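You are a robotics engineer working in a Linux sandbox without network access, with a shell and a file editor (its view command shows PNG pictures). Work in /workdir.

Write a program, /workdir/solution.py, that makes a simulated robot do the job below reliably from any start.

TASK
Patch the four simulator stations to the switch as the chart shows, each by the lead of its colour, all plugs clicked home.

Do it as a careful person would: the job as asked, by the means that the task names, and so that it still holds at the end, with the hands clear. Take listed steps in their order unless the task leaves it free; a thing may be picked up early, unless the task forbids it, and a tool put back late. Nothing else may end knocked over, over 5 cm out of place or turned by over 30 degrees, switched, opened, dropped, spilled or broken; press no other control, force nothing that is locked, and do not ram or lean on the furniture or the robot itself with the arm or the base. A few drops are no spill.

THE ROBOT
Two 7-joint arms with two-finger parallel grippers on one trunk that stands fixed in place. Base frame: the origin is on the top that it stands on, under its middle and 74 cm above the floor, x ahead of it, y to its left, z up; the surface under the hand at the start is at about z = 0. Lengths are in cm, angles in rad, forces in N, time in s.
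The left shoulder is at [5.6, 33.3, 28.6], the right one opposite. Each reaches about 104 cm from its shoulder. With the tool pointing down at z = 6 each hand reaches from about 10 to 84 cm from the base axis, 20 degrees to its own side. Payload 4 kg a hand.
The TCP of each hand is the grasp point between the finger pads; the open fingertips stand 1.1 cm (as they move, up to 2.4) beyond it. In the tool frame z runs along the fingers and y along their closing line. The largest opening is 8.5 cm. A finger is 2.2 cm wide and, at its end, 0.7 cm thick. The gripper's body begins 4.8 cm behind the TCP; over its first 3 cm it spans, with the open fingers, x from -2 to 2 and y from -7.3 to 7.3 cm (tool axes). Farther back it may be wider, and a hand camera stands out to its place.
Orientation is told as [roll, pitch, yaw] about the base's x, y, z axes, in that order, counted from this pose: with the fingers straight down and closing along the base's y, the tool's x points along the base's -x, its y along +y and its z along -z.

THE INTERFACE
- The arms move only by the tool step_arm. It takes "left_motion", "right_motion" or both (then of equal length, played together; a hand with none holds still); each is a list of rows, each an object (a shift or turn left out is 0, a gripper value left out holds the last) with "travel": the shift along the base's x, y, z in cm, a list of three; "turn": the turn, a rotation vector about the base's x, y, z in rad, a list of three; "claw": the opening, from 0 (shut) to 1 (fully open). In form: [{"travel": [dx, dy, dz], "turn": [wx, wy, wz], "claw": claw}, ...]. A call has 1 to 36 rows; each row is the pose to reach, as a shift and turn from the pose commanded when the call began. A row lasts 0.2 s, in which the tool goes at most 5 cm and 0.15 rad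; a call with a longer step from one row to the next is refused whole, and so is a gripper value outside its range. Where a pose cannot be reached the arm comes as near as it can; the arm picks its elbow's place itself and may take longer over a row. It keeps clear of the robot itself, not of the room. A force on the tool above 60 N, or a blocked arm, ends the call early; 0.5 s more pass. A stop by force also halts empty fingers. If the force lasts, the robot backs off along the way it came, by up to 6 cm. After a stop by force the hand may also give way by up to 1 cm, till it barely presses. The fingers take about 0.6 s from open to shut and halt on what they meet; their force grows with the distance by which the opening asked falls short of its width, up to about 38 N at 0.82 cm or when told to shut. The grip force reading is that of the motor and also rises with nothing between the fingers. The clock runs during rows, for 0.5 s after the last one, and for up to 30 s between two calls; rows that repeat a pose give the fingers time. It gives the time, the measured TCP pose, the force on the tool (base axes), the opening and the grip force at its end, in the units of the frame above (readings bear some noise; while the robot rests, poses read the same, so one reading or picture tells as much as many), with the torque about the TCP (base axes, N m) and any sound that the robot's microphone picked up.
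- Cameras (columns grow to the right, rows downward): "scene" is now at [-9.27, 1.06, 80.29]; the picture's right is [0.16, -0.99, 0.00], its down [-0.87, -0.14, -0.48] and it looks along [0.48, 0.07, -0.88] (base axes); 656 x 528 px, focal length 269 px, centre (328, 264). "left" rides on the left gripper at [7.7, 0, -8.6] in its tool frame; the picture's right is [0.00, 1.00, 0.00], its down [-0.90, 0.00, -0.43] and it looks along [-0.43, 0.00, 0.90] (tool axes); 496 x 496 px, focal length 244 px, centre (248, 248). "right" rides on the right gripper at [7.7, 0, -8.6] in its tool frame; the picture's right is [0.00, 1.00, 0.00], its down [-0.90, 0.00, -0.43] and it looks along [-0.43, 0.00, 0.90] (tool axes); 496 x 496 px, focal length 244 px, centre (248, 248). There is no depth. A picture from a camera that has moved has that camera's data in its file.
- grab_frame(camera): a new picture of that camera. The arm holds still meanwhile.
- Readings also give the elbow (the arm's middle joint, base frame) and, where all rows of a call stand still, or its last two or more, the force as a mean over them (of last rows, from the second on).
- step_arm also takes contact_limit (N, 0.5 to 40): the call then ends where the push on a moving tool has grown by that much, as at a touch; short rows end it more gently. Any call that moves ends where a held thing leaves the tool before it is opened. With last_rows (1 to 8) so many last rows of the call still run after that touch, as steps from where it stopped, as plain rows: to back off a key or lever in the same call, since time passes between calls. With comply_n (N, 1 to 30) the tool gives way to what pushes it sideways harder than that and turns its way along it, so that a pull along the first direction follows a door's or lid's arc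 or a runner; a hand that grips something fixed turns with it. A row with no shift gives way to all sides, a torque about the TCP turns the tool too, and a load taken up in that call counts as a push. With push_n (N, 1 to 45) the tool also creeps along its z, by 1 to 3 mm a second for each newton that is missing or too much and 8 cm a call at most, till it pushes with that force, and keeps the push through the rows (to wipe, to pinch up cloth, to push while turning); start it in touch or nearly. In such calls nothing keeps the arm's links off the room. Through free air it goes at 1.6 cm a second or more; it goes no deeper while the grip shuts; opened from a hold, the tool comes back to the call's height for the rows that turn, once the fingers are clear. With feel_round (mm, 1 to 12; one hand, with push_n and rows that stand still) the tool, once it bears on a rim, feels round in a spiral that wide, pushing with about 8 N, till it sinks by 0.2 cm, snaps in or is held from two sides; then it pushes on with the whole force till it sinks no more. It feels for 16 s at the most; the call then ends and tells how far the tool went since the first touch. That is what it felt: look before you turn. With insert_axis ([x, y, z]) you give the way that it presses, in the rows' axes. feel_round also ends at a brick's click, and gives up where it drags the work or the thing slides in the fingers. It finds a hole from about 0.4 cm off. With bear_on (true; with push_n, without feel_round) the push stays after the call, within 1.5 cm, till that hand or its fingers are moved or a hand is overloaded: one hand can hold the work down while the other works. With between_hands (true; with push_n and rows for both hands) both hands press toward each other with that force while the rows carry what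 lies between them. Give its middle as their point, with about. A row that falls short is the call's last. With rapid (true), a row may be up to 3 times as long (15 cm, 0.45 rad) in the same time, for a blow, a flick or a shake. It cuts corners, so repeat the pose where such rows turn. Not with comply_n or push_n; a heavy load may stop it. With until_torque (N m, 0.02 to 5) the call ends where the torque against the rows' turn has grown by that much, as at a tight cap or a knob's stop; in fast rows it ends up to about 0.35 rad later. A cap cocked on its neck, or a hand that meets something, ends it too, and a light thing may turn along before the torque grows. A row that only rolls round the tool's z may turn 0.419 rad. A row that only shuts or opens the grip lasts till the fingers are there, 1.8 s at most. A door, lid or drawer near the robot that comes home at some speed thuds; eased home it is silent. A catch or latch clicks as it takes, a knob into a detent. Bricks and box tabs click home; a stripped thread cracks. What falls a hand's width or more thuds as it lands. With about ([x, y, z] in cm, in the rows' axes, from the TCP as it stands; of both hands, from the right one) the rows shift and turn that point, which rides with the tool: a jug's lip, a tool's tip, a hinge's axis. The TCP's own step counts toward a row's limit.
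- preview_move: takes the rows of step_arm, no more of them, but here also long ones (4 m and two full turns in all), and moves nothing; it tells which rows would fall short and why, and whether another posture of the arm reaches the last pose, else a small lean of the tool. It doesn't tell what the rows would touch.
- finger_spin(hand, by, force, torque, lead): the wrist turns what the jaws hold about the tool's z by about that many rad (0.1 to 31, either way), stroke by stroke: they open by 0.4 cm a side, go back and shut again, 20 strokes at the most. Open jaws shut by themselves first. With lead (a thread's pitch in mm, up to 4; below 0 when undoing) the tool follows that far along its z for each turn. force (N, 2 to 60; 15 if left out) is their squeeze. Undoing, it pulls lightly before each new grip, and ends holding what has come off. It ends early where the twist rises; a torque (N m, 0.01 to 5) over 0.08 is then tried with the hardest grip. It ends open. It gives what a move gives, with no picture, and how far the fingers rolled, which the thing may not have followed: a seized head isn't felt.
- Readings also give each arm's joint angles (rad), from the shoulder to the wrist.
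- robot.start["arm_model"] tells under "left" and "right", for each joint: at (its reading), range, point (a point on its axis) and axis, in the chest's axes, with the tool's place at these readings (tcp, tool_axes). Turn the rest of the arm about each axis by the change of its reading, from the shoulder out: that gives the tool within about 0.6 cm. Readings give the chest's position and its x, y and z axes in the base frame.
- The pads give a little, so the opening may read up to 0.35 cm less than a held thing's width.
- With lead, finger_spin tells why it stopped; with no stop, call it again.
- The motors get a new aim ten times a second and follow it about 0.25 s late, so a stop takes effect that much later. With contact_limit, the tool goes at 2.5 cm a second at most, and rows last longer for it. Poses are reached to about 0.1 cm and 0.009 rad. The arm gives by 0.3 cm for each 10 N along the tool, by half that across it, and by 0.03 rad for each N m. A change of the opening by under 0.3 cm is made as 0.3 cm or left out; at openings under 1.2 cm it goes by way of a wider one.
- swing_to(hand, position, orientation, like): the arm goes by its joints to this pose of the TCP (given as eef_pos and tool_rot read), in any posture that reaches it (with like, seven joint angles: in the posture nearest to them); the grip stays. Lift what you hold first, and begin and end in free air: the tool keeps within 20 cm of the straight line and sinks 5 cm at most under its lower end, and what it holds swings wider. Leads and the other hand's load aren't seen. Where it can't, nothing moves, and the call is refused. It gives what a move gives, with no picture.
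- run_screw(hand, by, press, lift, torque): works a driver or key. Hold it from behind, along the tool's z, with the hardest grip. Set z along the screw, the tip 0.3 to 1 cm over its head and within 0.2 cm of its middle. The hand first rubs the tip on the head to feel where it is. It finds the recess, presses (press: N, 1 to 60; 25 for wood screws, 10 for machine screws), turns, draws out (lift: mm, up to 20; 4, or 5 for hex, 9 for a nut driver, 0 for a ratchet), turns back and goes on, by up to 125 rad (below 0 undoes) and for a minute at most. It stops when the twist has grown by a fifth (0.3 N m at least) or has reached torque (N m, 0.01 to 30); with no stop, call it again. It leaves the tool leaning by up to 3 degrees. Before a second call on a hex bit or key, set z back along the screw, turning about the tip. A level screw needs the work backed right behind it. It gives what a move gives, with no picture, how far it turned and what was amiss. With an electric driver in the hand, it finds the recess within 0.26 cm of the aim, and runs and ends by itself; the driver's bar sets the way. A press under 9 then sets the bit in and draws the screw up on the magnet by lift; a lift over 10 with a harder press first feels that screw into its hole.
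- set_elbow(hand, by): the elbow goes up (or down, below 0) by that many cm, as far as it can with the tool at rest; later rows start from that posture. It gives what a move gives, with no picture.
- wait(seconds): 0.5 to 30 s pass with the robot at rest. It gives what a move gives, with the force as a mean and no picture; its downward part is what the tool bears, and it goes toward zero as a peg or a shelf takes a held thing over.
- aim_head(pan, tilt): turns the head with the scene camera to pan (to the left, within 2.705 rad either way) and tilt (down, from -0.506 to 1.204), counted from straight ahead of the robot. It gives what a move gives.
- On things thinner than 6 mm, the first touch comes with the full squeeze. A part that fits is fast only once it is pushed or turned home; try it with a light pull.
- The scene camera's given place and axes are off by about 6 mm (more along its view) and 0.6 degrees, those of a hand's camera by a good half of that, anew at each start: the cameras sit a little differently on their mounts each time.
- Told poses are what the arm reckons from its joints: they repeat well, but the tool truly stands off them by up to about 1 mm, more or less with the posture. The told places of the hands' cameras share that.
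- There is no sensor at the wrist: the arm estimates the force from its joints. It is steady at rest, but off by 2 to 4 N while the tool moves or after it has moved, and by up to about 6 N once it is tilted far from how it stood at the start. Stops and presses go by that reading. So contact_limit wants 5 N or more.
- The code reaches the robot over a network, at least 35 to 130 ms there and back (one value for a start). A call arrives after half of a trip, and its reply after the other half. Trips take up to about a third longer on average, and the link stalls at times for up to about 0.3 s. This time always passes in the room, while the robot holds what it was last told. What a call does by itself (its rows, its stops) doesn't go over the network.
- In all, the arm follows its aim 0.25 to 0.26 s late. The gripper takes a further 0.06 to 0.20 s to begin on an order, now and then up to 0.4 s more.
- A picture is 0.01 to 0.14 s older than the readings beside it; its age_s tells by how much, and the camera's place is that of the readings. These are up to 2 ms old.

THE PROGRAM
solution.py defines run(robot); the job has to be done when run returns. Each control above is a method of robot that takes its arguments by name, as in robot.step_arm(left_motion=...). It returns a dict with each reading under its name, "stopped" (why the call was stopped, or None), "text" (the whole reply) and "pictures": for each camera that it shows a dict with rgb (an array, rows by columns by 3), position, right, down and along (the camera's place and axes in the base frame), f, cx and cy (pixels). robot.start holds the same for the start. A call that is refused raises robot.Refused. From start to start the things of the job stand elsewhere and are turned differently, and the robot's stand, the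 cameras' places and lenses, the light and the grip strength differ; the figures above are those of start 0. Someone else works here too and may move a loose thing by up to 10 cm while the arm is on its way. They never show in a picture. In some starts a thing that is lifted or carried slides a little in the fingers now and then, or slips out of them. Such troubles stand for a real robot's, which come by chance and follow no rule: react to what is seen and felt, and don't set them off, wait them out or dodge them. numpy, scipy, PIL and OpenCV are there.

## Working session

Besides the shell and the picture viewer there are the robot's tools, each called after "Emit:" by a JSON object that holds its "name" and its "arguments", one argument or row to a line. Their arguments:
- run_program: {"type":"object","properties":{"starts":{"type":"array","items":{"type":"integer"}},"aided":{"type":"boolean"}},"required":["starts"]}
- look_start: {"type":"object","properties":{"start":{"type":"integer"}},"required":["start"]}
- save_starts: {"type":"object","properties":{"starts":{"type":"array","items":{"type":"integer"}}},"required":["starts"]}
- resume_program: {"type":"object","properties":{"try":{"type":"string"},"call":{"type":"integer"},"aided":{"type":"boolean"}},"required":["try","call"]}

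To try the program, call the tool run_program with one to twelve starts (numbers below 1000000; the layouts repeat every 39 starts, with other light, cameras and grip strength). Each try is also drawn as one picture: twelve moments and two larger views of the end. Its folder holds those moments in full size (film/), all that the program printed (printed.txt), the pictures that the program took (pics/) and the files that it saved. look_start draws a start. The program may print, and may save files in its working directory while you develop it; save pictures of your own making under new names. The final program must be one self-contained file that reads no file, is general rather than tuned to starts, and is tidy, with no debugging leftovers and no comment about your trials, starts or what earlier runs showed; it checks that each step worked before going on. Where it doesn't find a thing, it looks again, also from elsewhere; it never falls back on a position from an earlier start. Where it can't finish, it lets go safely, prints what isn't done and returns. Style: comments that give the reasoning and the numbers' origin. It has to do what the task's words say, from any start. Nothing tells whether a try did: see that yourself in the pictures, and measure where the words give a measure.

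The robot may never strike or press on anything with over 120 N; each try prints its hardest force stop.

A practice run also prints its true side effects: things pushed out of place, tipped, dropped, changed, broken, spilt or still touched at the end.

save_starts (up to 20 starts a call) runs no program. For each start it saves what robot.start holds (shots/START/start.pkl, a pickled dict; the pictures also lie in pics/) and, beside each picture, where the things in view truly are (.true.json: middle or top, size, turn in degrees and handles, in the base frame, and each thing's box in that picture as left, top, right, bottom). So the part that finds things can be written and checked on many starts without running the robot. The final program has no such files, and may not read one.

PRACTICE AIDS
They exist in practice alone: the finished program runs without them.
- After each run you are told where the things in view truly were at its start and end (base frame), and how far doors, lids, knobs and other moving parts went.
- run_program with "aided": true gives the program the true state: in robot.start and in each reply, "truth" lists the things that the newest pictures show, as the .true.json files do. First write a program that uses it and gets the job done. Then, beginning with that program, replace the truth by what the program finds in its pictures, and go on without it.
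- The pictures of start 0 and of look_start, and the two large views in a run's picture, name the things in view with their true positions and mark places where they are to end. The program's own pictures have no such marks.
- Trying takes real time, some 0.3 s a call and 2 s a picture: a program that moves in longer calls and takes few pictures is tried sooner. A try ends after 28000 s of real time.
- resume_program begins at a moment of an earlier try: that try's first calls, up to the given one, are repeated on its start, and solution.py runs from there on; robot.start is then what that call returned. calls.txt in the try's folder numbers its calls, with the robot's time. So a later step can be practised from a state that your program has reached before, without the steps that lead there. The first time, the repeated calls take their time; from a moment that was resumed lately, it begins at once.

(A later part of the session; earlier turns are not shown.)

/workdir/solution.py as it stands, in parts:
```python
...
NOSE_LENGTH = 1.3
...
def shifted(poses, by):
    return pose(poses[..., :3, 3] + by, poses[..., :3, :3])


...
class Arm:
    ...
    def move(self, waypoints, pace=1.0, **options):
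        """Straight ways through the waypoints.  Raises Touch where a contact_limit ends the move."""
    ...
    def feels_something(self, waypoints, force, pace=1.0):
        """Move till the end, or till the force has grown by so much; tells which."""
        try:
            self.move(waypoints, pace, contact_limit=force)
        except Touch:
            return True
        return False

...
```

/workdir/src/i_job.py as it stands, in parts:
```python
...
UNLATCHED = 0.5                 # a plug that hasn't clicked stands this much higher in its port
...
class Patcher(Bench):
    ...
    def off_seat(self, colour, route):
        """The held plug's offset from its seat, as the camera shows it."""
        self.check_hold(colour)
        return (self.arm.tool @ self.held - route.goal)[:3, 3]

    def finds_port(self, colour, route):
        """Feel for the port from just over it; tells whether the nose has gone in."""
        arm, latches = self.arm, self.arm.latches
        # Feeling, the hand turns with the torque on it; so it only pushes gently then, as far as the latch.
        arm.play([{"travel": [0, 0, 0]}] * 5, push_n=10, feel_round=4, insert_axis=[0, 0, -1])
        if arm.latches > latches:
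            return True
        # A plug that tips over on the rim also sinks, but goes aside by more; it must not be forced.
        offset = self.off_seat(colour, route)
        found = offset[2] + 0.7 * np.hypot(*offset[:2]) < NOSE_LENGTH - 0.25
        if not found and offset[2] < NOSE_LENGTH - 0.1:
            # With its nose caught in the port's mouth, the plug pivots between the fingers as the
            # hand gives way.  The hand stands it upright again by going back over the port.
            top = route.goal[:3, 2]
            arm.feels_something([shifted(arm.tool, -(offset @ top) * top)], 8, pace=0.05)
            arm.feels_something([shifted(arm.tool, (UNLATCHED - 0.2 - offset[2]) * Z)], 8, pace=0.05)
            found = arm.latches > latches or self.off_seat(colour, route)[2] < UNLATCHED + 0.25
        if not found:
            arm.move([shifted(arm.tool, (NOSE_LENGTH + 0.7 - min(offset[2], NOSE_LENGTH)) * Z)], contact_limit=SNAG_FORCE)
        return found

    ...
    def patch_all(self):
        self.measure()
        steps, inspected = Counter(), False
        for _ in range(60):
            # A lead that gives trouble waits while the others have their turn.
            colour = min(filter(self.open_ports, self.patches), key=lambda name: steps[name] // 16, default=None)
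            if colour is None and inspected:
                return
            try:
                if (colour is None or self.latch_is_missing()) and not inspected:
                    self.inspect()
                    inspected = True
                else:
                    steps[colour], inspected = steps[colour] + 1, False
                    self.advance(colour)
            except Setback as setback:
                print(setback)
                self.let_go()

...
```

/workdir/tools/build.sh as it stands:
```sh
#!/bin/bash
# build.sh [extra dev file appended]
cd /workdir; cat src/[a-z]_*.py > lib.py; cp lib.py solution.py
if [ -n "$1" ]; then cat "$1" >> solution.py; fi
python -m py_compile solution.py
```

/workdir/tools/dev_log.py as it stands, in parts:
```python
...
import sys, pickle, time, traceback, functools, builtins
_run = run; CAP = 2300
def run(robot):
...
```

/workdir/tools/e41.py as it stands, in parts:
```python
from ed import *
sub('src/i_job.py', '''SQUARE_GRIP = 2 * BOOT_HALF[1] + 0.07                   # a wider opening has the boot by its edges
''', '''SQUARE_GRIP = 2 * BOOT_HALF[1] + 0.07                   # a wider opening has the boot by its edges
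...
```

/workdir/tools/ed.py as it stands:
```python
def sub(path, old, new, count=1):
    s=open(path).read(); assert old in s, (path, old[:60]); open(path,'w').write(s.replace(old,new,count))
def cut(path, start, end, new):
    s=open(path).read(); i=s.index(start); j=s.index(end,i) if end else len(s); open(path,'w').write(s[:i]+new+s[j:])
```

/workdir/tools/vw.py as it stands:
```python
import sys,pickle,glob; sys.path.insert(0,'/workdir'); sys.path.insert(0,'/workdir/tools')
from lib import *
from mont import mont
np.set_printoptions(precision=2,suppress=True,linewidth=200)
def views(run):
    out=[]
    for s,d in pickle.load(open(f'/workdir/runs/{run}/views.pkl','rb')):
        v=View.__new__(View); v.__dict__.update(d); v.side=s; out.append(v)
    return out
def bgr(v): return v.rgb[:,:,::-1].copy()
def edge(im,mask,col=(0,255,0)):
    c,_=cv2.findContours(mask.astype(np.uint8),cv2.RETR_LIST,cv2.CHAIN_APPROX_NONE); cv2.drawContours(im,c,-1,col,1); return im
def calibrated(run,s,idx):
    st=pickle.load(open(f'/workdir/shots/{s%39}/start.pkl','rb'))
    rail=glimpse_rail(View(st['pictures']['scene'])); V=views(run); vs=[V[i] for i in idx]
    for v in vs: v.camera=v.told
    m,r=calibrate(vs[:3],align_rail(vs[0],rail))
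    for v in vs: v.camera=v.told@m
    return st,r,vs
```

```bash
cd /workdir; cat tools/state.py; python tools/att.py 040 | grep -n -i -E "sweep|missed its port|==|start" | cut -c1-170 | head -50
```

```text
# rebuild a Patcher's knowledge from a run's views and log
from vw import *
import re
def state(run, upto):
    s=int(run.split('start')[1]); V=views(run); L=open(f'/workdir/runs/{run}/log.txt').read()
    st=pickle.load(open(f'/workdir/shots/{s%39}/start.pkl','rb')); st['text']=''
    out=dict(mount={},rail={})
    for m in re.finditer(r'v(\d+) survey (\w+) \[\s*([\d.]+)\s+([\d.]+)',L):
        n=int(m.group(1)); vs=V[n-3:n]; side=m.group(2)
        out['mount'][side]=np.linalg.solve(vs[0].told,vs[0].camera) if False else None
        rail0=pose([float(m.group(3)),float(m.group(4)),0],np.eye(3))
        for v in vs: v.camera=v.told
        mount,rail=calibrate(vs,align_rail(vs[0],rail0)); out['mount'][side]=mount; out['rail'][side]=rail
    n=int(re.search(r'v(\d+) study_chart',L).group(1)); side=V[n-1].side
    out['chart']=locate_chart([v for v in V[:n] if v.side==side],out['rail'][side])
    out['filled']={int(m.group(3)):m.group(2) for m in re.finditer(r'#(\d+) v\d+ push_home DONE (\w+) (\d)',L) if int(m.group(1))<=upto}
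    return st,V,out
APPLY='''
def restore(robot, S):
    P=Patcher(robot); P.chart=np.array(S['chart']); P.filled=dict(S['filled'])
    for a in P.arms: a.mount=np.array(S['mount'][a.side]); P.rail=a.rail=np.array(S['rail'][a.side])
    P.arms[0].latches=len(P.filled)
    P.patches={'red':(2,5),'yellow':(0,6),'green':(4,7),'purple':(1,8)}
    P.last_seen={c:placed(P.rail,[-12,8 if c in('red','green') else -10,0]) for c in P.patches}
    return P
'''
exec(APPLY)
def lit(x): return {k:lit(v) for k,v in x.items()} if isinstance(x,dict) else (np.round(x,6).tolist() if isinstance(x,np.ndarray) else x)
if __name__=='__main__':
    # state.py RUN CALL 'python body using P' -> tools/x_resume.py (append after dev_log)
    st,V,S=state(sys.argv[1],int(sys.argv[2]))
    open('/workdir/tools/x_resume.py','w').write(APPLY+'STATE=%r\n'%lit(S)+'def _run(robot):\n    P=restore(robot,STATE)\n'+''.join('    '+l+'\n' for l in sys.argv[3].split('\n')))
1:== 040_start39 [41.67, 11.0]
32:== 040_start40 [41.74, 21.15]
43: 623 v69 red (-15,16) h-161 p-14 r0 T15 r54 p5F w1.40 est(-0.5,0.1,0.9) sweep est(-0.9,-0.0,0.8) OFFPORT
45: 788 v90 red (-5,6) h-83 p-0 r-0 T0 r38/0.41 p2F | (-5,6) h-83 p-0 r-0 T0 r80/0.41 spot(-19,3) w1.60 est(0.6,0.1,1.1) sweep est(-0.9,-0.1,1.0) OFFPORT
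49:1048 v112 red (-8,7,z1.6) h-38 p-9 r-52 T13 l-62/0.40 p2L | (-8,7,z1.6) h-38 p-9 r-52 T13 l80/0.40 spot(-22,-4) w1.33 est(-0.1,0.4,1.0) sweep est(-0.2,0.5,0.9) OFFPORT
70:== 040_start43 [36.81, 11.1]
71:  69 v15 red (-8,14) h-83 p-0 r0 T0 r-62 p2F w1.44 est(-0.3,-0.1,1.1) sweep OK
88:== 040_start52 [31.64, 16.15]
97: 411 v56 red (-8,16) h-12 p-0 r-180 T4 r30 p5B w1.40 est(0.4,-0.2,0.6) sweep est(0.4,-0.2,1.0) OFFPORT
99: 576 v73 red (-16,2) h-91 p3 r-19 T-5 r70/-0.30 p2F w1.44 est(-0.4,-0.1,0.9) sweep est(-0.6,0.1,0.9) OFFPORT
113:== 040_start53 [41.69, 16.02]
130: 952 v105 yel (3,0,z6.7) h25 p-29 r103 T? l38/0.20 p6R w1.48 >p6F est(0.6,1.1,0.1) sweep est(0.1,0.2,0.2) NOSNAP NOCLICK
132:1130 v121 yel (-6,5,z1.6) h-117 p-17 r57 T20 l38/0.39 p6F | (-6,5,z1.6) h-117 p-17 r57 T20 l80/0.12 spot(-11,8) w1.44 est(-0.5,0.2,0.8) sweep OK
141:== 040_start56 [31.77, 15.96]
171:== 040_start62 [41.57, 16.02]
178: 372 v49 yel (-8,1) h109 p-0 r0 T0 l54/-0.13 p6F w1.41 sweep OK
190:== 040_start63 [41.74, 10.96]
207:== 040_start67 [31.74, 15.99]
229:== 040_start70 [41.63, 46.07]
237: 437 v52 red (-0,25,z7.0) h-40 p2 r89 T? r-62/0.13 p5R w1.33 est(0.1,-0.6,1.0) sweep est(-0.1,-0.5,0.9) OFFPORT
268:== 040_start73 [41.74, 11.1]
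287:== 040_start75 [41.79, 15.98]
295: 477 v55 yel (-12,-1) h125 p-0 r90 T0 r30/-0.26 p0F w1.40 est(-0.1,-0.3,0.9) sweep est(-0.5,-0.2,0.9) OFFPORT
304:1127 v113 pur (-10,12) h154 p-0 r-180 T0 l54/-0.26 p8F w1.36 est(0.4,-0.3,1.1) sweep est(0.7,0.3,1.1) OFFPORT
305:1250 v122 pur (-9,11,z1.6) h139 p-25 r129 T23 l30/-0.37 p8F | (-9,11,z1.6) h139 p-25 r129 T23 l80/0.37 spot(-15,5) w1.44 est(0.5,0.4,1.1) sweep est(0.6,0.7,1.3) OFFPO
306:1360 v131 pur (-8,11) h122 p0 r-0 T0 l54/-0.13 p8F w1.36 est(0.3,0.2,1.1) sweep est(0.1,0.2,1.1) OFFPORT
```

```bash
cd /workdir; for r in 040_start52 040_start75 040_start40; do echo == $r; grep -n -B6 -A12 -m1 "sweep_port" runs/$r/log.txt | cut -c1-260; done
```

```text
== 040_start52
67- 429.3 #208 v58 onward_route port 5 seat[1. 0.] run 4.0 way[0.21 0.   0.  ] (0.1s)
68- 433.4 #210 v59 check_hold tip[ 0.21 -0.01  0.66] lean30.2 mis 0.10/0.04 at [24.41 15.39  9.08] T[(array([24.5, 15.3,  8.9]), -102, 86, 9.7)] (0.1s)
69- 438.5 #212 v60 check_hold tip[ 0.23 -0.03  0.66] lean30.2 mis 0.10/0.04 at [27.68  8.95  8.49] T[(array([27.5,  8.9,  8.4]), -90, 2, 10.3)] (0.1s)
70- 451.3 #214 v60     step_arm {'push_n': 10, 'feel_round': 4, 'insert_axis': [0, 0, -1]} stopped in row 5 (right hand): it sank and bears again, or is held from two sides; the commanded pose is now the measured one ['the right tool went since the first touch
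71- 451.3 #214 v60     SEAT est [ 0.41 -0.2   0.62]
72- 451.3 #215 v61 check_hold tip[ 0.4  -0.    0.66] lean30.1 mis 0.12/0.05 at [32.05  8.74  7.57] T[(array([31.8,  8.7,  7.4]), -90, 6, 9.4)] (0.1s)
73: 456.7 #219 v61 sweep_port SWEPT [0.03 0.03 1.39] F[0.5 0.3 1.1] (0.0s)
74- 473.9 #220 v61     step_arm {'push_n': 10, 'feel_round': 4, 'insert_axis': [0, 0, -1]} None ['the right tool went since the first touch: [0.41, -0.23, -0.34]'] ['F[1.8 0.8 5.9] at[33.93  8.78 10.15] w1.40']
75- 473.9 #220 v61     SEAT est [ 0.43 -0.17  1.03]
76- 473.9 #221 v62 check_hold tip[0.66 0.03 0.66] lean30.1 mis 0.13/0.07 at [32.07  8.75  8.08] T[(array([31.8,  8.7,  7.9]), -89, 7, 9.9)] (0.1s)
77- 475.0 #222 v62 SETBACK in push_home : the red plug has missed its port  mis 0.13/0.07
78- 493.9 #227 v62 withdraw to [21.96 15.9  16.36] (0.0s)
79- 507.2 #234 v65 look_for red right ['[15.35  2.51  1.02] nose[-0.01 -1.    0.09] roll62', '[23.25 15.76  1.65] nose[ 0.87  0.17 -0.47] roll1'] T[(array([24. , 15.8,  1.2]), -78, 60, 2.7), (array([15.4,  1.7,  1. ]), -2, 95, 2.0)] (1.9s)
80- 507.2 #234 v65 way_to_port right plug[23. 16.] port 5 lean 24 roll 0.01 cost 8.7 [1. 0.] way[-0.18  0.    0.  ] (0.7s)
81- 517.4 #237 v66 look_again [23.41 15.78  1.53] nose[ 0.85  0.19 -0.49] roll3 mis 0.19/0.09 (0.2s)
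82- 520.6 #239 v67 look_again [23.43 15.78  1.52] nose[ 0.85  0.19 -0.49] roll2 mis 0.19/0.08 (0.2s)
83- 523.5 #241 v67 grip w 1.40 tip[ 0.39 -0.    0.73] lean24.4 (0.5s)
84- 523.5 #242 v67 onward_route port 5 seat[1. 0.] run 4.0 way[-0.2  0.   0. ] (0.1s)
85- 527.4 #244 v68 check_hold tip[ 0.46 -0.04  0.73] lean24.4 mis 0.10/0.02 at [23.97 15.96  8.78] T[(array([24. , 15.9,  8.8]), -78, 60, 10.3)] (0.1s)
== 040_start75
77- 505.6 #222 v58 check_hold tip[0.14 0.05 0.83] lean30.1 mis 0.07/0.04 at [29.47 -0.21  9.02] T[(array([29.5, -0.3,  8.9]), -146, 90, 9.7)] (0.1s)
78- 533.7 #225 v59 check_hold tip[0.2  0.01 0.83] lean30.1 mis 0.12/0.06 at [37.73 29.62  8.63] T[(array([37.8, 29.6,  8.6]), 177, 1, 10.4)] (0.1s)
79- 553.5 #227 v59     step_arm {'push_n': 10, 'feel_round': 4, 'insert_axis': [0, 0, -1]} None ['the right tool went since the first touch: [-0.16, -0.28, -0.45]'] ['F[1.7 1.3 7. ] at[39.61 29.25 10.19] w1.32']
80- 553.5 #227 v59     SEAT est [-0.1  -0.27  0.89]
81- 553.5 #228 v60 check_hold tip[0.61 0.03 0.83] lean30.1 mis 0.10/0.03 at [41.66 29.34  8.09] T[(array([41.9, 29.4,  8. ]), -176, 9, 10.0)] (0.1s)
82- 557.4 #231 v60     step_arm {'contact_limit': 8} stopped in row 3 (right hand): the force on the tool changed by as much as was asked; the commanded pose now lies on the row's line, as far along as the tool got [] ['F[ 3.2 -0.6  0.8] at[39.23 29.44 10.23] 
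83: 557.4 #231 v60 sweep_port SWEPT [-0.49 -0.14  1.33] F[ 3.2 -0.6  0.8] (0.0s)
84- 574.5 #232 v60     step_arm {'push_n': 10, 'feel_round': 4, 'insert_axis': [0, 0, -1]} None ['the right tool went since the first touch: [-0.04, -0.22, -0.44]'] ['F[-1.4 -3.5  7.3] at[39.18 29.26  9.79] w1.32']
85- 574.5 #232 v60     SEAT est [-0.52 -0.17  0.92]
86- 574.5 #233 v61 check_hold tip[0.92 0.05 0.84] lean30.0 mis 0.11/0.04 at [41.25 29.43  8.03] T[(array([41.6, 29.4,  8. ]), -173, 23, 10.0)] (0.1s)
87- 575.7 #234 v61 SETBACK in push_home : the yellow plug has missed its port  mis 0.11/0.04
88- 609.3 #237 v61     step_arm {'contact_limit': 8} stopped in row 3 (right hand): the force on the tool changed by as much as was asked; the commanded pose now lies on the row's line, as far along as the tool got [] ['F[ 2.7  1.4 -1.4] at[30.54 -2.66  3.57] 
89- 621.3 #241 v61 withdraw to [21.02 -2.72 17.04] (0.0s)
90- 632.3 #248 v64 look_for yellow right ['[31.2  -0.51  0.99] nose[-0.93  0.3  -0.21] roll0'] T[(array([30.5, -0.3,  0.8]), 72, 78, 1.8)] (1.2s)
91- 632.3 #248 v64 way_to_port right plug[31. -1.] port 0 lean 38 roll 0.00 cost 10.9 [-1. -0.] way[ 0.31  0.7  24.55] (0.5s)
92- 647.2 #253 v65 look_again [31.18 -0.52  1.03] nose[-0.93  0.3  -0.21] roll0 mis 0.11/0.03 (0.5s)
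93- 650.8 #255 v66 look_again [31.16 -0.51  1.03] nose[-0.93  0.3  -0.2 ] roll0 mis 0.10/0.03 (0.8s)
94- 654.1 #257 v66 grip w 1.40 tip[ 0.11 -0.    0.51] lean38.1 (1.3s)
95- 654.1 #258 v66 onward_route port 0 seat[-1. -0.] run 1.0 way[ 0.31  0.7  24.52] (0.1s)
== 040_start40
93- 641.7 #279 v71 onward_route port 5 seat[-1.  0.] run 4.0 way[-0.34  0.    0.  ] (0.0s)
94- 645.6 #281 v72 check_hold tip[-0.11  0.1   0.36] lean54.0 mis 0.07/0.04 at [26.42 15.78  8.91] T[(array([26.5, 15.7,  8.8]), -70, 76, 9.9)] (0.1s)
95- 649.7 #283 v73 check_hold tip[-0.1   0.14  0.37] lean54.1 mis 0.09/0.04 at [37.69 14.02  8.45] T[(array([37.8, 13.8,  8.4]), -89, 1, 10.3)] (0.1s)
96- 660.2 #285 v73     step_arm {'push_n': 10, 'feel_round': 4, 'insert_axis': [0, 0, -1]} stopped in row 5 (right hand): it sank and bears again, or is held from two sides; the commanded pose is now the measured one ['the right tool went since the first touch
97- 660.2 #285 v73     SEAT est [-0.54  0.13  0.87]
98- 660.2 #286 v74 check_hold tip[-0.    0.15  0.37] lean54.2 mis 0.10/0.04 at [41.22 14.08  7.76] T[(array([41.4, 13.9,  7.7]), -91, 9, 9.7)] (0.1s)
99: 664.7 #290 v74 sweep_port SWEPT [ 0.02 -0.07  1.52] F[-2.   0.6 -4.2] (0.0s)
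100- 681.6 #291 v74     step_arm {'push_n': 10, 'feel_round': 4, 'insert_axis': [0, 0, -1]} stopped in row 5 (right hand): it sank and bears again, or is held from two sides; the commanded pose is now the measured one ['the right tool went since the first touc
101- 681.6 #291 v74     SEAT est [-0.94 -0.01  0.78]
102- 681.6 #292 v75 check_hold tip[0.18 0.16 0.37] lean54.2 mis 0.10/0.04 at [40.81 13.96  7.76] T[(array([41.2, 13.8,  7.8]), -90, 17, 9.8)] (0.1s)
103- 682.9 #293 v75 SETBACK in push_home : the red plug has missed its port  mis 0.10/0.04
104- 692.7 #295 v75     step_arm {'contact_limit': 8} stopped in row 3 (right hand): the force on the tool changed by as much as was asked; the commanded pose now lies on the row's line, as far along as the tool got [] ['F[-1.  -3.5 -3.8] at[28.   16.27  4.17]
105- 704.8 #299 v75 withdraw to [17.76 16.28 17.74] (0.0s)
106- 713.4 #305 v78 look_for red right ['[27.99 16.17  1.69] nose[-0.85  0.24 -0.47] roll-3'] T[(array([27.4, 16.2,  1.3]), -102, 61, 2.8), (array([36.6,  7.7,  0.7]), 3, 90, 1.3)] (1.3s)
107- 713.4 #305 v78 way_to_port right plug[28. 16.] port 5 lean 46 roll -0.04 cost 5.1 [-1.  0.] way[0.24 0.   0.  ] (0.1s)
108- 722.6 #309 v79 look_again [28.   16.18  1.66] nose[-0.85  0.24 -0.47] roll-3 mis 0.17/0.13 (0.2s)
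109- 725.5 #311 v80 look_again [28.02 16.19  1.64] nose[-0.85  0.24 -0.48] roll-5 mis 0.18/0.13 (0.2s)
110- 728.1 #313 v80 grip w 1.44 tip[-0.01 -0.    0.47] lean45.9 (0.4s)
111- 728.1 #314 v80 onward_route port 5 seat[-1.  0.] run 4.0 way[0.25 0.   0.  ] (0.0s)
```

```bash
cd /workdir; cat > /tmp/e42.py <<'EOF'
from ed import *
cut('src/i_job.py', "        if not found and offset[2] < NOSE_LENGTH - 0.1:\n", "        if not found:\n            arm.move([shifted(arm.tool, (NOSE_LENGTH + 0.7",
'''        if not found and offset[2] < NOSE_LENGTH - 0.1 and np.hypot(*offset[:2]) < 0.8:
            # With its nose caught in the port's mouth, the plug pivots between the fingers as the
            # hand gives way.  The hand stands it upright again by going back over the port.
            seated = route.goal @ np.linalg.inv(self.held)
            arm.feels_something([shifted(seated, offset[2] * Z)], 25, pace=0.05)
            arm.feels_something([shifted(arm.tool, (UNLATCHED - 0.3 - offset[2]) * Z)], 14, pace=0.05)
            found = arm.latches > latches or self.off_seat(colour, route)[2] < UNLATCHED + 0.2
''')
sub('src/i_job.py', "for _ in range(60):", "for _ in range(80):")
EOF
cat tools/ed.py; PYTHONPATH=tools python /tmp/e42.py; sed -n 316,342p src/i_job.py; sed -i 's/CAP = 2300/CAP = 3000/' tools/dev_log.py; tools/build.sh tools/dev_log.py; grep -n "CAP =" solution.py; grep -c "0.13" src/i_job.py; rm -rf old/src_042; cp -r src old/src_042
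```

```text
def sub(path, old, new, count=1):
    s=open(path).read(); assert old in s, (path, old[:60]); open(path,'w').write(s.replace(old,new,count))
def cut(path, start, end, new):
    s=open(path).read(); i=s.index(start); j=s.index(end,i) if end else len(s); open(path,'w').write(s[:i]+new+s[j:])

    def finds_port(self, colour, route):
        """Feel for the port from just over it; tells whether the nose has gone in."""
        arm, latches = self.arm, self.arm.latches
        # Feeling, the hand turns with the torque on it; so it only pushes gently then, as far as the latch.
        arm.play([{"travel": [0, 0, 0]}] * 5, push_n=10, feel_round=4, insert_axis=[0, 0, -1])
        if arm.latches > latches:
            return True
        # A plug that tips over on the rim also sinks, but goes aside by more; it must not be forced.
        offset = self.off_seat(colour, route)
        found = offset[2] + 0.7 * np.hypot(*offset[:2]) < NOSE_LENGTH - 0.25
        if not found and offset[2] < NOSE_LENGTH - 0.1 and np.hypot(*offset[:2]) < 0.8:
            # With its nose caught in the port's mouth, the plug pivots between the fingers as the
            # hand gives way.  The hand stands it upright again by going back over the port.
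            seated = route.goal @ np.linalg.inv(self.held)
            arm.feels_something([shifted(seated, offset[2] * Z)], 25, pace=0.05)
            arm.feels_something([shifted(arm.tool, (UNLATCHED - 0.3 - offset[2]) * Z)], 14, pace=0.05)
            found = arm.latches > latches or self.off_seat(colour, route)[2] < UNLATCHED + 0.2
        if not found:
            arm.move([shifted(arm.tool, (NOSE_LENGTH + 0.7 - min(offset[2], NOSE_LENGTH)) * Z)], contact_limit=SNAG_FORCE)
        return found

    def sweep_port(self, route):
        """The nose may have ridden over a cord on the port: it skims the box from the front and shoves that cord behind."""
        skimming = shifted(route.goal @ np.linalg.inv(self.held), (NOSE_LENGTH + 0.08) * Z)
        front = shifted(skimming, (0.6 - BOX_FRONT) * X)
        self.arm.move([shifted(front, 0.7 * Z), front], contact_limit=SNAG_FORCE)
2089:_run = run; CAP = 3000
0
```

Emit:
{"name": "run_program", "arguments": {
  "starts": [119,120,122,125,126,129,132,136,137,100,103,107]
}}

```text
start 119: the program ran to its end; ended at 1233 s after 565 calls; force stops 0; side effects: none; picture: runs/042_start119/film.png
truly, at the start (base frame, cm): red patch lead middle [25.7, 26.7, 0.3]; red network plug middle [26.2, 11.9, 0.7], turned -174.0 degrees; red network plug middle [28.5, 15.3, 0.7], turned 171.0 degrees; yellow patch lead middle [22.6, -10.7, 0.3]; yellow network plug middle [24.8, 3.1, 0.7], turned -32.0 degrees; yellow network plug middle [28.4, 0.9, 0.7], turned -32.0 degrees; green patch lead middle [23.5, 22.9, 1.6]; green network plug middle [13.9, 13.2, 0.7], turned -158.0 degrees; green network plug middle [18.7, 10.4, 0.7], turned 156.0 degrees; purple patch lead middle [16.5, -16.7, 0.3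]; purple network plug middle [14.8, -3.2, 0.7], turned -1.0 degrees; purple network plug middle [19.0, -3.3, 0.7], turned -1.0 degrees; patch chart middle [56.2, 5.3, 13.3], turned -89.0 degrees
truly, at the end (base frame, cm): red patch lead middle [43.9, 12.3, 15.4]; red network plug middle [36.7, 17.8, 6.8], turned 90.0 degrees; red network plug middle [36.7, 3.8, 6.8], turned 90.0 degrees; yellow patch lead middle [40.9, 11.1, 13.9]; yellow network plug middle [36.7, 24.6, 6.7], turned 89.0 degrees; yellow network plug middle [36.7, -1.8, 6.8], turned 90.0 degrees; green patch lead middle [35.4, 2.2, 7.7]; green network plug middle [36.7, -7.4, 6.8], turned 90.0 degrees; green network plug middle [36.7, 11.0, 6.8], turned -90.0 degrees; purple patch lead middle [35.9, 5.8, 10.2]; purple network plug middle [36.7, -13.0, 6.7], turned 90.0 degrees; purple network plug middle [36.7, 21.2, 6.8], turned 91.0 degrees; small spray bottle middle [31.6, -57.0, 5.0], turned -90.0 degrees; lens brush middle [24.9, -57.0, 4.8], turned -90.0 degrees; swab tube middle [38.3, -57.0, 4.0], turned -90.0 degrees; teal caddy middle [28.4, -72.5, 1.4], turned -90.0 degrees
1233.0 #565 v135 END filled [0, 1, 2, 4, 5, 6, 7, 8] setbacks 6

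start 120: the program ran to its end; ended at 1188 s after 549 calls; force stops 0; side effects: none; picture: runs/042_start120/film.png
truly, at the start (base frame, cm): red patch lead middle [29.5, 26.1, 0.3]; red network plug middle [25.5, 13.2, 0.7], turned 167.0 degrees; red network plug middle [29.6, 12.3, 0.7], turned 167.0 degrees; yellow patch lead middle [31.2, -16.7, 0.3]; yellow network plug middle [28.2, -4.6, 0.7], turned 1.0 degrees; yellow network plug middle [30.2, -2.3, 0.7], turned 6.0 degrees; green patch lead middle [17.6, 32.3, 0.3]; green network plug middle [16.8, 18.6, 0.7], turned -174.0 degrees; green network plug middle [21.0, 19.1, 0.7], turned -174.0 degrees; purple patch lead middle [22.0, -12.9, 0.3]; purple network plug middle [14.7, -0.6, 0.7], turned 28.0 degrees; purple network plug middle [19.1, -0.4, 0.7], turned 30.0 degrees; patch chart middle [56.2, 7.8, 13.3], turned -92.0 degrees
truly, at the end (base frame, cm): red patch lead middle [35.4, 16.5, 8.0]; red network plug middle [36.7, 3.9, 6.8], turned 90.0 degrees; red network plug middle [36.7, 17.8, 6.8], turned 90.0 degrees; yellow patch lead middle [39.8, 11.6, 12.8]; yellow network plug middle [36.7, -1.8, 6.8], turned 90.0 degrees; yellow network plug middle [36.7, 24.6, 6.8], turned -90.0 degrees; green patch lead middle [34.8, 6.0, 7.0]; green network plug middle [36.7, -7.4, 6.8], turned 90.0 degrees; green network plug middle [36.7, 11.0, 6.8], turned 90.0 degrees; purple patch lead middle [38.0, 3.9, 11.7]; purple network plug middle [36.7, -13.0, 6.8], turned 90.0 degrees; purple network plug middle [36.7, 21.2, 6.8], turned 89.0 degrees; small spray bottle middle [31.6, -57.0, 5.0], turned -90.0 degrees; lens brush middle [24.9, -57.0, 4.8], turned -90.0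 degrees; swab tube middle [38.3, -57.0, 4.0], turned -90.0 degrees; teal caddy middle [28.4, -72.5, 1.4], turned -90.0 degrees
1188.1 #549 v132 END filled [0, 1, 2, 4, 5, 6, 7, 8] setbacks 7

start 122: the program ran to its end; ended at 1206 s after 521 calls; force stops 0; side effects: none; picture: runs/042_start122/film.png
truly, at the start (base frame, cm): red patch lead middle [30.5, 29.8, 0.3]; red network plug middle [24.7, 17.4, 0.7], turned 164.0 degrees; red network plug middle [28.7, 16.2, 0.7], turned 164.0 degrees; yellow patch lead middle [21.1, -5.8, 0.6]; yellow network plug middle [25.7, 5.9, 0.7], turned -16.0 degrees; yellow network plug middle [29.7, 4.7, 0.7], turned -16.0 degrees; green patch lead middle [22.6, 32.6, 0.3]; green network plug middle [15.8, 20.7, 0.7], turned 159.0 degrees; green network plug middle [19.7, 19.3, 0.7], turned 159.0 degrees; purple patch lead middle [25.9, -14.9, 0.3]; purple network plug middle [23.6, -1.4, 0.7], turned 1.0 degrees; purple network plug middle [27.8, -1.4, 0.7], turned 1.0 degrees; patch chart middle [56.3, 8.1, 13.3], turned -92.0 degrees
truly, at the end (base frame, cm): red patch lead middle [35.3, 16.3, 8.1]; yellow patch lead middle [34.9, 7.9, 7.1]; green patch lead middle [31.5, 5.2, 7.9]; green network plug middle [36.7, 11.0, 7.0], turned 90.0 degrees; green network plug middle [36.7, -7.4, 6.8], turned -90.0 degrees; purple patch lead middle [36.0, 6.5, 11.5]; purple network plug middle [36.7, -13.0, 6.8], turned -89.0 degrees; purple network plug middle [36.7, 21.2, 6.9], turned 91.0 degrees; small spray bottle middle [31.6, -57.0, 5.0], turned -90.0 degrees; lens brush middle [24.9, -57.0, 4.8], turned -90.0 degrees; swab tube middle [38.3, -57.0, 4.0], turned -90.0 degrees; teal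 caddy middle [28.4, -72.5, 1.4], turned -90.0 degrees; air duster can middle [18.3, -57.0, 5.0], turned -90.0 degrees; orange cloth middle [29.7, -40.3, 1.9], its own corners [[22.6, -34.1, 2.8], [27.5, -40.0, 0.1], [25.6, -46.3, 0.1], [36.6, -33.2, 0.1]], 27% lying open; yellow stop collar middle [39.1, -99.3, 0.5], turned -90.0 degrees
1205.8 #521 v126 END filled [0, 1, 2, 4, 5, 6, 7, 8] setbacks 5

start 125: the program ran to its end; ended at 1445 s after 619 calls; force stops 0; side effects: none; picture: runs/042_start125/film.png
truly, at the start (base frame, cm): red patch lead middle [34.3, 32.0, 0.3]; red network plug middle [31.1, 18.7, 0.7], turned 175.0 degrees; red network plug middle [35.3, 18.4, 0.7], turned 175.0 degrees; yellow patch lead middle [32.5, -9.5, 0.3]; yellow network plug middle [29.8, 4.0, 0.7], turned 3.0 degrees; yellow network plug middle [34.0, 4.2, 0.7], turned 3.0 degrees; green patch lead middle [19.8, 28.7, 0.3]; green network plug middle [21.9, 15.2, 0.7], turned -162.0 degrees; green network plug middle [25.9, 16.5, 0.7], turned -162.0 degrees; purple patch lead middle [26.2, -1.3, 0.3]; purple network plug middle [27.0, 10.1, 0.7], turned 15.0 degrees; purple network plug middle [31.0, 11.2, 0.7], turned 15.0 degrees; patch chart middle [61.1, 15.4, 13.3], turned -89.0 degrees; orange cloth middle [34.7, -35.3, 1.9], its own corners [[27.6, -29.1, 2.8], [32.4, -35.0, 0.1], [30.6, -41.3, 0.1], [41.6, -28.2, 0.1]], 27% lying open
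truly, at the end (base frame, cm): red patch lead middle [47.0, 22.5, 10.2]; red network plug middle [41.7, 22.9, 6.8], turned 90.0 degrees; red network plug middle [41.7, 8.8, 6.9], turned 90.0 degrees; yellow patch lead middle [43.0, 16.5, 15.8]; yellow network plug middle [41.7, 29.7, 6.8], turned 90.0 degrees; yellow network plug middle [41.7, 3.2, 6.8], turned 90.0 degrees; green patch lead middle [39.8, 11.0, 7.1]; green network plug middle [41.7, -2.3, 6.8], turned 90.0 degrees; green network plug middle [41.7, 16.0, 6.8], turned 90.0 degrees; purple patch lead middle [40.7, 7.0, 9.4]; purple network plug middle [41.7, -8.0, 6.8], turned 89.0 degrees; purple network plug middle [41.7, 26.2, 6.8], turned 89.0 degrees; teal caddy middle [33.4, -67.5, 1.4], turned -90.0 degrees; lens brush middle [29.9, -52.0, 4.8], turned -90.0 degrees; small spray bottle middle [36.6, -52.0, 5.0], turned -90.0 degrees; air duster can middle [23.3, -52.0, 5.0], turned -90.0 degrees
1445.1 #619 v150 END filled [0, 1, 2, 4, 5, 6, 7, 8] setbacks 5

start 126: the program ran to its end; ended at 1217 s after 539 calls; force stops 0; side effects: none; picture: runs/042_start126/film.png
truly, at the start (base frame, cm): red patch lead middle [32.9, 32.3, 0.3]; red network plug middle [31.2, 19.0, 0.7], turned 175.0 degrees; red network plug middle [35.4, 18.7, 0.7], turned 175.0 degrees; yellow patch lead middle [27.7, 0.1, 0.3]; yellow network plug middle [30.1, 13.5, 0.7], turned -19.0 degrees; yellow network plug middle [34.1, 12.2, 0.7], turned -19.0 degrees; green patch lead middle [31.5, 40.5, 0.2]; green network plug middle [28.1, 27.2, 0.7], turned 174.0 degrees; green network plug middle [32.3, 26.8, 0.7], turned 174.0 degrees; purple patch lead middle [32.4, -13.6, 0.3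]; purple network plug middle [28.2, -0.6, 0.7], turned 10.0 degrees; purple network plug middle [32.3, 0.1, 0.7], turned 10.0 degrees; patch chart middle [61.8, 19.7, 13.3], turned -90.0 degrees; orange cloth middle [34.7, -35.3, 1.9], its own corners [[27.6, -29.1, 2.8], [32.4, -35.0, 0.1], [30.6, -41.3, 0.1], [41.6, -28.2, 0.1]], 27% lying open
truly, at the end (base frame, cm): red patch lead middle [48.2, 17.1, 16.8]; red network plug middle [41.7, 22.8, 6.8], turned 90.0 degrees; red network plug middle [41.7, 8.8, 6.8], turned 90.0 degrees; yellow patch lead middle [42.8, 16.4, 15.9]; yellow network plug middle [41.7, 29.6, 6.8], turned 89.0 degrees; yellow network plug middle [41.7, 3.2, 6.8], turned 91.0 degrees; green patch lead middle [45.2, 7.9, 16.6]; green network plug middle [41.7, -2.3, 6.8], turned 89.0 degrees; green network plug middle [41.7, 16.0, 6.8], turned 90.0 degrees; purple patch lead middle [43.6, 9.1, 14.3]; purple network plug middle [41.7, 26.2, 6.8], turned 91.0 degrees; purple network plug middle [41.7, -8.0, 6.8], turned 91.0 degrees; teal caddy middle [33.4, -67.5, 1.4], turned -90.0 degrees; lens brush middle [29.9, -52.0, 4.8], turned -90.0 degrees; air duster can middle [23.3, -52.0, 5.0], turned -90.0 degrees; small spray bottle middle [36.6, -52.0, 5.0], turned -90.0 degrees
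1216.9 #539 v130 END filled [0, 1, 2, 4, 5, 6, 7, 8] setbacks 5

start 129: the program ran to its end; ended at 1201 s after 541 calls; force stops 1, the hardest at 60 N; side effects: none; picture: runs/042_start129/film.png
truly, at the start (base frame, cm): red patch lead middle [33.4, 21.8, 0.3]; red network plug middle [31.3, 8.4, 0.7], turned 176.0 degrees; red network plug middle [35.3, 8.1, 0.7], turned 180.0 degrees; yellow patch lead middle [35.2, -12.7, 0.3]; yellow network plug middle [30.0, -0.2, 0.7], turned 17.0 degrees; yellow network plug middle [34.0, 1.0, 0.7], turned 17.0 degrees; green patch lead middle [30.5, 26.6, 0.4]; green network plug middle [22.0, 15.8, 0.7], turned 151.0 degrees; green network plug middle [25.7, 13.8, 0.7], turned 152.0 degrees; purple patch lead middle [29.8, -18.7, 0.3]; purple network plug middle [21.4, -7.8, 0.7], turned 29.0 degrees; purple network plug middle [25.1, -5.8, 0.7], turned 29.0 degrees; patch chart middle [61.8, 6.0, 13.3], turned -89.0 degrees; orange cloth middle [34.7, -40.3, 1.9], its own corners [[27.6, -34.1, 2.8], [32.4, -40.0, 0.1], [30.6, -46.3, 0.1], [41.6, -33.2, 0.1]], 27% lying open
truly, at the end (base frame, cm): red patch lead middle [48.0, 11.8, 9.3]; red network plug middle [41.7, 17.8, 6.8], turned -89.0 degrees; red network plug middle [41.7, 3.8, 6.8], turned 90.0 degrees; yellow patch lead middle [38.1, 11.2, 9.2]; yellow network plug middle [41.7, 24.6, 6.8], turned 90.0 degrees; yellow network plug middle [41.7, -1.8, 6.8], turned 91.0 degrees; green patch lead middle [37.0, 4.7, 6.5]; green network plug middle [41.7, 11.0, 7.1], turned 90.0 degrees; green network plug middle [41.7, -7.3, 6.8], turned -90.0 degrees; purple patch lead middle [43.9, 3.9, 15.4]; purple network plug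 middle [41.7, -13.0, 6.8], turned 90.0 degrees; purple network plug middle [41.7, 21.2, 6.8], turned 90.0 degrees; lens brush middle [29.9, -57.0, 4.8], turned -90.0 degrees; air duster can middle [23.3, -57.0, 5.0], turned -90.0 degrees; small spray bottle middle [36.6, -57.0, 5.0], turned -90.0 degrees; teal caddy middle [33.3, -72.5, 1.4], turned -90.0 degrees
1201.0 #541 v122 END filled [0, 1, 2, 4, 5, 6, 7, 8] setbacks 4

start 132: the program ran to its end; ended at 897 s after 425 calls; force stops 0; side effects: none; picture: runs/042_start132/film.png
truly, at the start (base frame, cm): red patch lead middle [26.5, 25.2, 0.3]; red network plug middle [24.8, 11.6, 0.7], turned -178.0 degrees; red network plug middle [29.0, 11.8, 0.7], turned -178.0 degrees; yellow patch lead middle [29.4, -12.2, 0.3]; yellow network plug middle [25.9, 1.1, 0.7], turned 6.0 degrees; yellow network plug middle [30.1, 1.5, 0.7], turned 6.0 degrees; green patch lead middle [17.0, 29.9, 0.3]; green network plug middle [18.7, 16.3, 0.7], turned -164.0 degrees; green network plug middle [22.7, 17.5, 0.7], turned -164.0 degrees; purple patch lead middle [12.3, -8.6, 0.3]; purple network plug middle [11.7, 5.1, 0.7], turned -6.0 degrees; purple network plug middle [15.9, 4.6, 0.7], turned -6.0 degrees; patch chart middle [55.7, 11.0, 13.3], turned -92.0 degrees; orange cloth middle [29.7, -40.3, 1.9], its own corners [[22.6, -34.1, 2.8], [27.5, -40.0, 0.1], [25.6, -46.3, 0.1], [36.6, -33.2, 0.1]], 27% lying open
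truly, at the end (base frame, cm): red patch lead middle [35.5, 16.8, 8.1]; red network plug middle [36.7, 3.8, 6.8], turned 91.0 degrees; red network plug middle [36.7, 17.9, 6.8], turned 90.0 degrees; yellow patch lead middle [39.9, 11.4, 14.9]; yellow network plug middle [36.7, 24.6, 6.8], turned 90.0 degrees; yellow network plug middle [36.7, -1.8, 6.8], turned 90.0 degrees; green patch lead middle [36.4, -1.6, 9.2]; green network plug middle [36.7, -7.3, 6.8], turned 91.0 degrees; green network plug middle [36.7, 11.0, 6.8], turned 89.0 degrees; purple patch lead middle [36.0, 5.8, 9.5]; purple network plug middle [36.7, 21.2, 6.8], turned 90.0 degrees; purple network plug middle [36.7, -13.0, 6.8], turned 90.0 degrees; small spray bottle middle [31.6, -57.0, 5.0], turned -90.0 degrees; lens brush middle [24.9, -57.0, 4.8], turned -90.0 degrees; swab tube middle [38.3, -57.0, 4.0], turned -90.0 degrees; teal caddy middle [28.4, -72.5, 1.4], turned -90.0 degrees
 896.6 #425 v97 END filled [0, 1, 2, 4, 5, 6, 7, 8] setbacks 1

start 136: the program ran to its end; ended at 1569 s after 666 calls; force stops 0; side effects: none; picture: runs/042_start136/film.png
truly, at the start (base frame, cm): red patch lead middle [35.1, 29.4, 0.3]; red network plug middle [30.0, 16.8, 0.7], turned 167.0 degrees; red network plug middle [34.1, 15.7, 0.7], turned 167.0 degrees; yellow patch lead middle [28.8, -15.1, 0.4]; yellow network plug middle [30.2, -0.5, 0.7], turned -8.0 degrees; yellow network plug middle [33.9, -3.7, 0.7], turned -6.0 degrees; green patch lead middle [29.5, 24.8, 0.4]; green network plug middle [20.6, 15.1, 0.7], turned 150.0 degrees; green network plug middle [23.5, 12.0, 0.7], turned 146.0 degrees; purple patch lead middle [29.1, -16.1, 0.5]; purple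 network plug middle [21.2, -4.4, 0.7], turned 25.0 degrees; purple network plug middle [25.3, -3.4, 0.7], turned 30.0 degrees; patch chart middle [60.1, 10.7, 13.3], turned -87.0 degrees
truly, at the end (base frame, cm): red patch lead middle [39.9, 14.2, 7.5]; red network plug middle [41.7, 3.8, 6.8], turned 89.0 degrees; red network plug middle [41.7, 17.8, 6.8], turned 90.0 degrees; yellow patch lead middle [40.6, 6.9, 10.3]; yellow network plug middle [41.7, -1.8, 6.8], turned 89.0 degrees; yellow network plug middle [41.7, 24.6, 6.8], turned 90.0 degrees; green patch lead middle [37.7, 4.6, 5.8]; green network plug middle [41.7, -7.3, 6.8], turned 90.0 degrees; green network plug middle [41.7, 11.0, 6.8], turned 91.0 degrees; purple patch lead middle [41.8, 2.6, 11.1]; purple network plug middle [41.7, -13.0, 6.8], turned 90.0 degrees; purple network plug middle [41.7, 21.1, 6.8], turned 89.0 degrees; lens brush middle [29.9, -57.0, 4.8], turned -90.0 degrees; small spray bottle middle [36.6, -57.0, 5.0], turned -90.0 degrees; air duster can middle [23.3, -57.0, 5.0], turned -90.0 degrees; teal caddy middle [33.3, -72.5, 1.4], turned -90.0 degrees
1569.0 #666 v169 END filled [0, 1, 2, 4, 5, 6, 7, 8] setbacks 10

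start 137: the program ran to its end; ended at 1075 s after 518 calls; force stops 0; side effects: none; picture: runs/042_start137/film.png
truly, at the start (base frame, cm): red patch lead middle [30.7, 30.6, 0.3]; red network plug middle [29.4, 16.9, 0.7], turned -177.0 degrees; red network plug middle [33.6, 17.2, 0.7], turned -177.0 degrees; yellow patch lead middle [33.6, -5.8, 0.3]; yellow network plug middle [31.6, 7.8, 0.7], turned 0.0 degrees; yellow network plug middle [35.8, 7.7, 0.7], turned 0.0 degrees; green patch lead middle [19.0, 25.8, 0.3]; green network plug middle [21.8, 12.4, 0.7], turned -159.0 degrees; green network plug middle [25.7, 13.9, 0.7], turned -159.0 degrees; purple patch lead middle [23.5, -11.2, 0.3]; purple network plug middle [18.8, 1.6, 0.7], turned 11.0 degrees; purple network plug middle [23.0, 2.4, 0.7], turned 11.0 degrees; patch chart middle [61.9, 9.6, 13.3], turned -93.0 degrees
truly, at the end (base frame, cm): red patch lead middle [48.2, 16.3, 16.8]; red network plug middle [41.7, 22.8, 6.8], turned 91.0 degrees; red network plug middle [41.7, 8.8, 6.8], turned 90.0 degrees; yellow patch lead middle [39.2, 15.1, 8.0]; yellow network plug middle [41.7, 29.6, 6.8], turned 90.0 degrees; green patch lead middle [39.0, 11.2, 8.6]; green network plug middle [41.7, -2.4, 6.8], turned 90.0 degrees; green network plug middle [41.7, 16.0, 6.8], turned 90.0 degrees; purple patch lead middle [40.1, 9.0, 9.4]; purple network plug middle [41.7, 26.2, 6.8], turned 90.0 degrees; purple network plug middle [41.7, -7.9, 6.8], turned 90.0 degrees; teal caddy middle [33.4, -67.5, 1.4], turned -90.0 degrees; lens brush middle [29.9, -52.0, 4.8], turned -90.0 degrees; air duster can middle [23.3, -52.0, 5.0], turned -90.0 degrees; small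 spray bottle middle [36.6, -52.0, 5.0], turned -90.0 degrees; swab tube middle [43.3, -52.0, 4.0], turned -90.0 degrees
1074.9 #518 v124 END filled [0, 1, 2, 4, 5, 6, 7, 8] setbacks 5

start 100: the program ran to its end; ended at 1517 s after 664 calls; force stops 0; side effects: none; picture: runs/042_start100/film.png
truly, at the start (base frame, cm): red patch lead middle [34.2, 28.8, 0.3]; red network plug middle [31.1, 15.7, 0.7], turned 171.0 degrees; red network plug middle [35.3, 15.0, 0.7], turned 171.0 degrees; yellow patch lead middle [31.9, -13.5, 0.3]; yellow network plug middle [30.6, 0.1, 0.7], turned -3.0 degrees; yellow network plug middle [34.8, -0.1, 0.7], turned -3.0 degrees; green patch lead middle [19.4, 30.4, 0.3]; green network plug middle [17.5, 16.8, 0.7], turned -179.0 degrees; green network plug middle [21.7, 16.9, 0.7], turned -179.0 degrees; purple patch lead middle [18.5, -17.0, 0.3]; purple network plug middle [22.1, -3.8, 0.7], turned -24.0 degrees; purple network plug middle [26.0, -5.5, 0.7], turned -24.0 degrees; patch chart middle [60.9, 12.7, 13.3], turned -88.0 degrees; orange cloth middle [34.7, -35.3, 1.9], its own corners [[27.6, -29.1, 2.8], [32.4, -35.0, 0.1], [30.6, -41.3, 0.1], [41.6, -28.2, 0.1]], 27% lying open
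truly, at the end (base frame, cm): red patch lead middle [50.0, 15.8, 13.7]; red network plug middle [41.7, 22.8, 6.8], turned 90.0 degrees; red network plug middle [41.7, 8.8, 6.8], turned 90.0 degrees; yellow patch lead middle [42.3, 16.6, 15.9]; yellow network plug middle [41.7, 29.6, 6.8], turned 90.0 degrees; yellow network plug middle [41.7, 3.2, 6.8], turned 91.0 degrees; green patch lead middle [39.9, 11.0, 7.1]; green network plug middle [41.7, -2.3, 6.8], turned 90.0 degrees; green network plug middle [41.7, 16.0, 6.8], turned 91.0 degrees; purple patch lead middle [42.2, 9.2, 11.5]; purple network plug middle [41.7, 26.2, 6.8], turned 90.0 degrees; purple network plug middle [41.7, -8.0, 6.8], turned 90.0 degrees; teal caddy middle [33.4, -67.5, 1.4], turned -90.0 degrees; lens brush middle [29.9, -52.0, 4.8], turned -90.0 degrees; air duster can middle [23.3, -52.0, 5.0], turned -90.0 degrees; small spray bottle middle [36.6, -52.0, 5.0], turned -90.0 degrees
1516.6 #664 v161 END filled [0, 1, 2, 4, 5, 6, 7, 8] setbacks 9

start 103: the program ran to its end; ended at 1529 s after 650 calls; force stops 0; side effects: none; picture: runs/042_start103/film.png
truly, at the start (base frame, cm): red patch lead middle [33.7, 22.9, 0.3]; red network plug middle [29.3, 10.0, 0.7], turned 170.0 degrees; red network plug middle [33.4, 9.2, 0.7], turned 170.0 degrees; yellow patch lead middle [32.3, -10.6, 0.3]; yellow network plug middle [30.3, 2.9, 0.7], turned 0.0 degrees; yellow network plug middle [34.5, 2.8, 0.7], turned -1.0 degrees; green patch lead middle [22.8, 29.8, 0.3]; green network plug middle [24.6, 16.3, 0.7], turned -164.0 degrees; green network plug middle [28.6, 17.5, 0.7], turned -164.0 degrees; purple patch lead middle [24.3, -4.3, 0.3];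 purple network plug middle [17.0, 7.3, 0.7], turned 24.0 degrees; purple network plug middle [20.9, 9.0, 0.7], turned 24.0 degrees; patch chart middle [59.8, 8.9, 13.3], turned -90.0 degrees; orange cloth middle [34.7, -40.3, 1.9], its own corners [[27.6, -34.1, 2.8], [32.4, -40.0, 0.1], [30.6, -46.3, 0.1], [41.6, -33.2, 0.1]], 27% lying open
truly, at the end (base frame, cm): red patch lead middle [41.1, 18.6, 6.4]; red network plug middle [41.7, 4.0, 6.8], turned 90.0 degrees; red network plug middle [41.7, 17.9, 6.8], turned 91.0 degrees; yellow patch lead middle [41.1, 9.0, 8.1]; yellow network plug middle [41.7, 24.6, 6.8], turned -90.0 degrees; yellow network plug middle [41.7, -2.2, 7.6], turned 90.0 degrees; green patch lead middle [39.7, 6.0, 7.5]; green network plug middle [41.7, -7.4, 6.8], turned 90.0 degrees; green network plug middle [41.6, 10.9, 7.0], turned 90.0 degrees; purple patch lead middle [45.0, 3.9, 14.6]; purple network plug middle [41.7, -13.0, 6.8], turned 90.0 degrees; purple network plug middle [41.7, 21.2, 6.8], turned 90.0 degrees; lens brush middle [29.9, -57.0, 4.8], turned -90.0 degrees; air duster can middle [23.3, -57.0, 5.0], turned -90.0 degrees; small spray bottle middle [36.6, -57.0, 5.0], turned -90.0 degrees; teal caddy middle [33.3, -72.5, 1.4], turned -90.0 degrees
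1528.5 #650 v162 END filled [0, 1, 2, 4, 5, 6, 7, 8] setbacks 7

start 107: the program ran to its end; ended at 1621 s after 686 calls; force stops 0; side effects: none; picture: runs/042_start107/film.png
truly, at the start (base frame, cm): red patch lead middle [28.0, 29.2, 0.3]; red network plug middle [30.9, 15.9, 0.7], turned -159.0 degrees; red network plug middle [34.8, 17.4, 0.7], turned -159.0 degrees; yellow patch lead middle [35.5, -13.5, 0.3]; yellow network plug middle [30.3, -0.9, 0.7], turned 14.0 degrees; yellow network plug middle [34.4, 0.1, 0.7], turned 14.0 degrees; green patch lead middle [17.9, 26.8, 0.3]; green network plug middle [18.5, 13.1, 0.7], turned -169.0 degrees; green network plug middle [22.6, 14.0, 0.7], turned -169.0 degrees; purple patch lead middle [17.7, -10.2, 0.3]; purple network plug middle [17.6, 3.5, 0.7], turned -8.0 degrees; purple network plug middle [21.7, 2.9, 0.7], turned -8.0 degrees; patch chart middle [62.1, 8.3, 13.3], turned -91.0 degrees; orange cloth middle [34.7, -35.3, 1.9], its own corners [[27.6, -29.1, 2.8], [32.4, -35.0, 0.1], [30.6, -41.3, 0.1], [41.6, -28.2, 0.1]], 27% lying open
truly, at the end (base frame, cm): red patch lead middle [48.9, 16.6, 15.7]; red network plug middle [41.7, 22.8, 6.8], turned 90.0 degrees; red network plug middle [41.7, 8.8, 6.8], turned 90.0 degrees; yellow patch lead middle [44.6, 16.4, 15.1]; yellow network plug middle [41.7, 29.6, 6.8], turned 90.0 degrees; yellow network plug middle [41.7, 3.2, 6.8], turned 90.0 degrees; green patch lead middle [39.9, 11.0, 7.1]; green network plug middle [41.7, -2.3, 6.8], turned 90.0 degrees; green network plug middle [41.7, 16.0, 6.8], turned 91.0 degrees; purple patch lead middle [40.6, 9.1, 9.5]; purple network plug middle [41.7,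 26.2, 6.8], turned 90.0 degrees; purple network plug middle [41.7, -8.0, 6.8], turned 90.0 degrees; teal caddy middle [33.4, -67.5, 1.4], turned -90.0 degrees; lens brush middle [29.9, -52.0, 4.8], turned -90.0 degrees; small spray bottle middle [36.6, -52.0, 5.0], turned -90.0 degrees; air duster can middle [23.3, -52.0, 5.0], turned -90.0 degrees
1621.0 #686 v163 END filled [0, 1, 2, 4, 5, 6, 7, 8] setbacks 8
```

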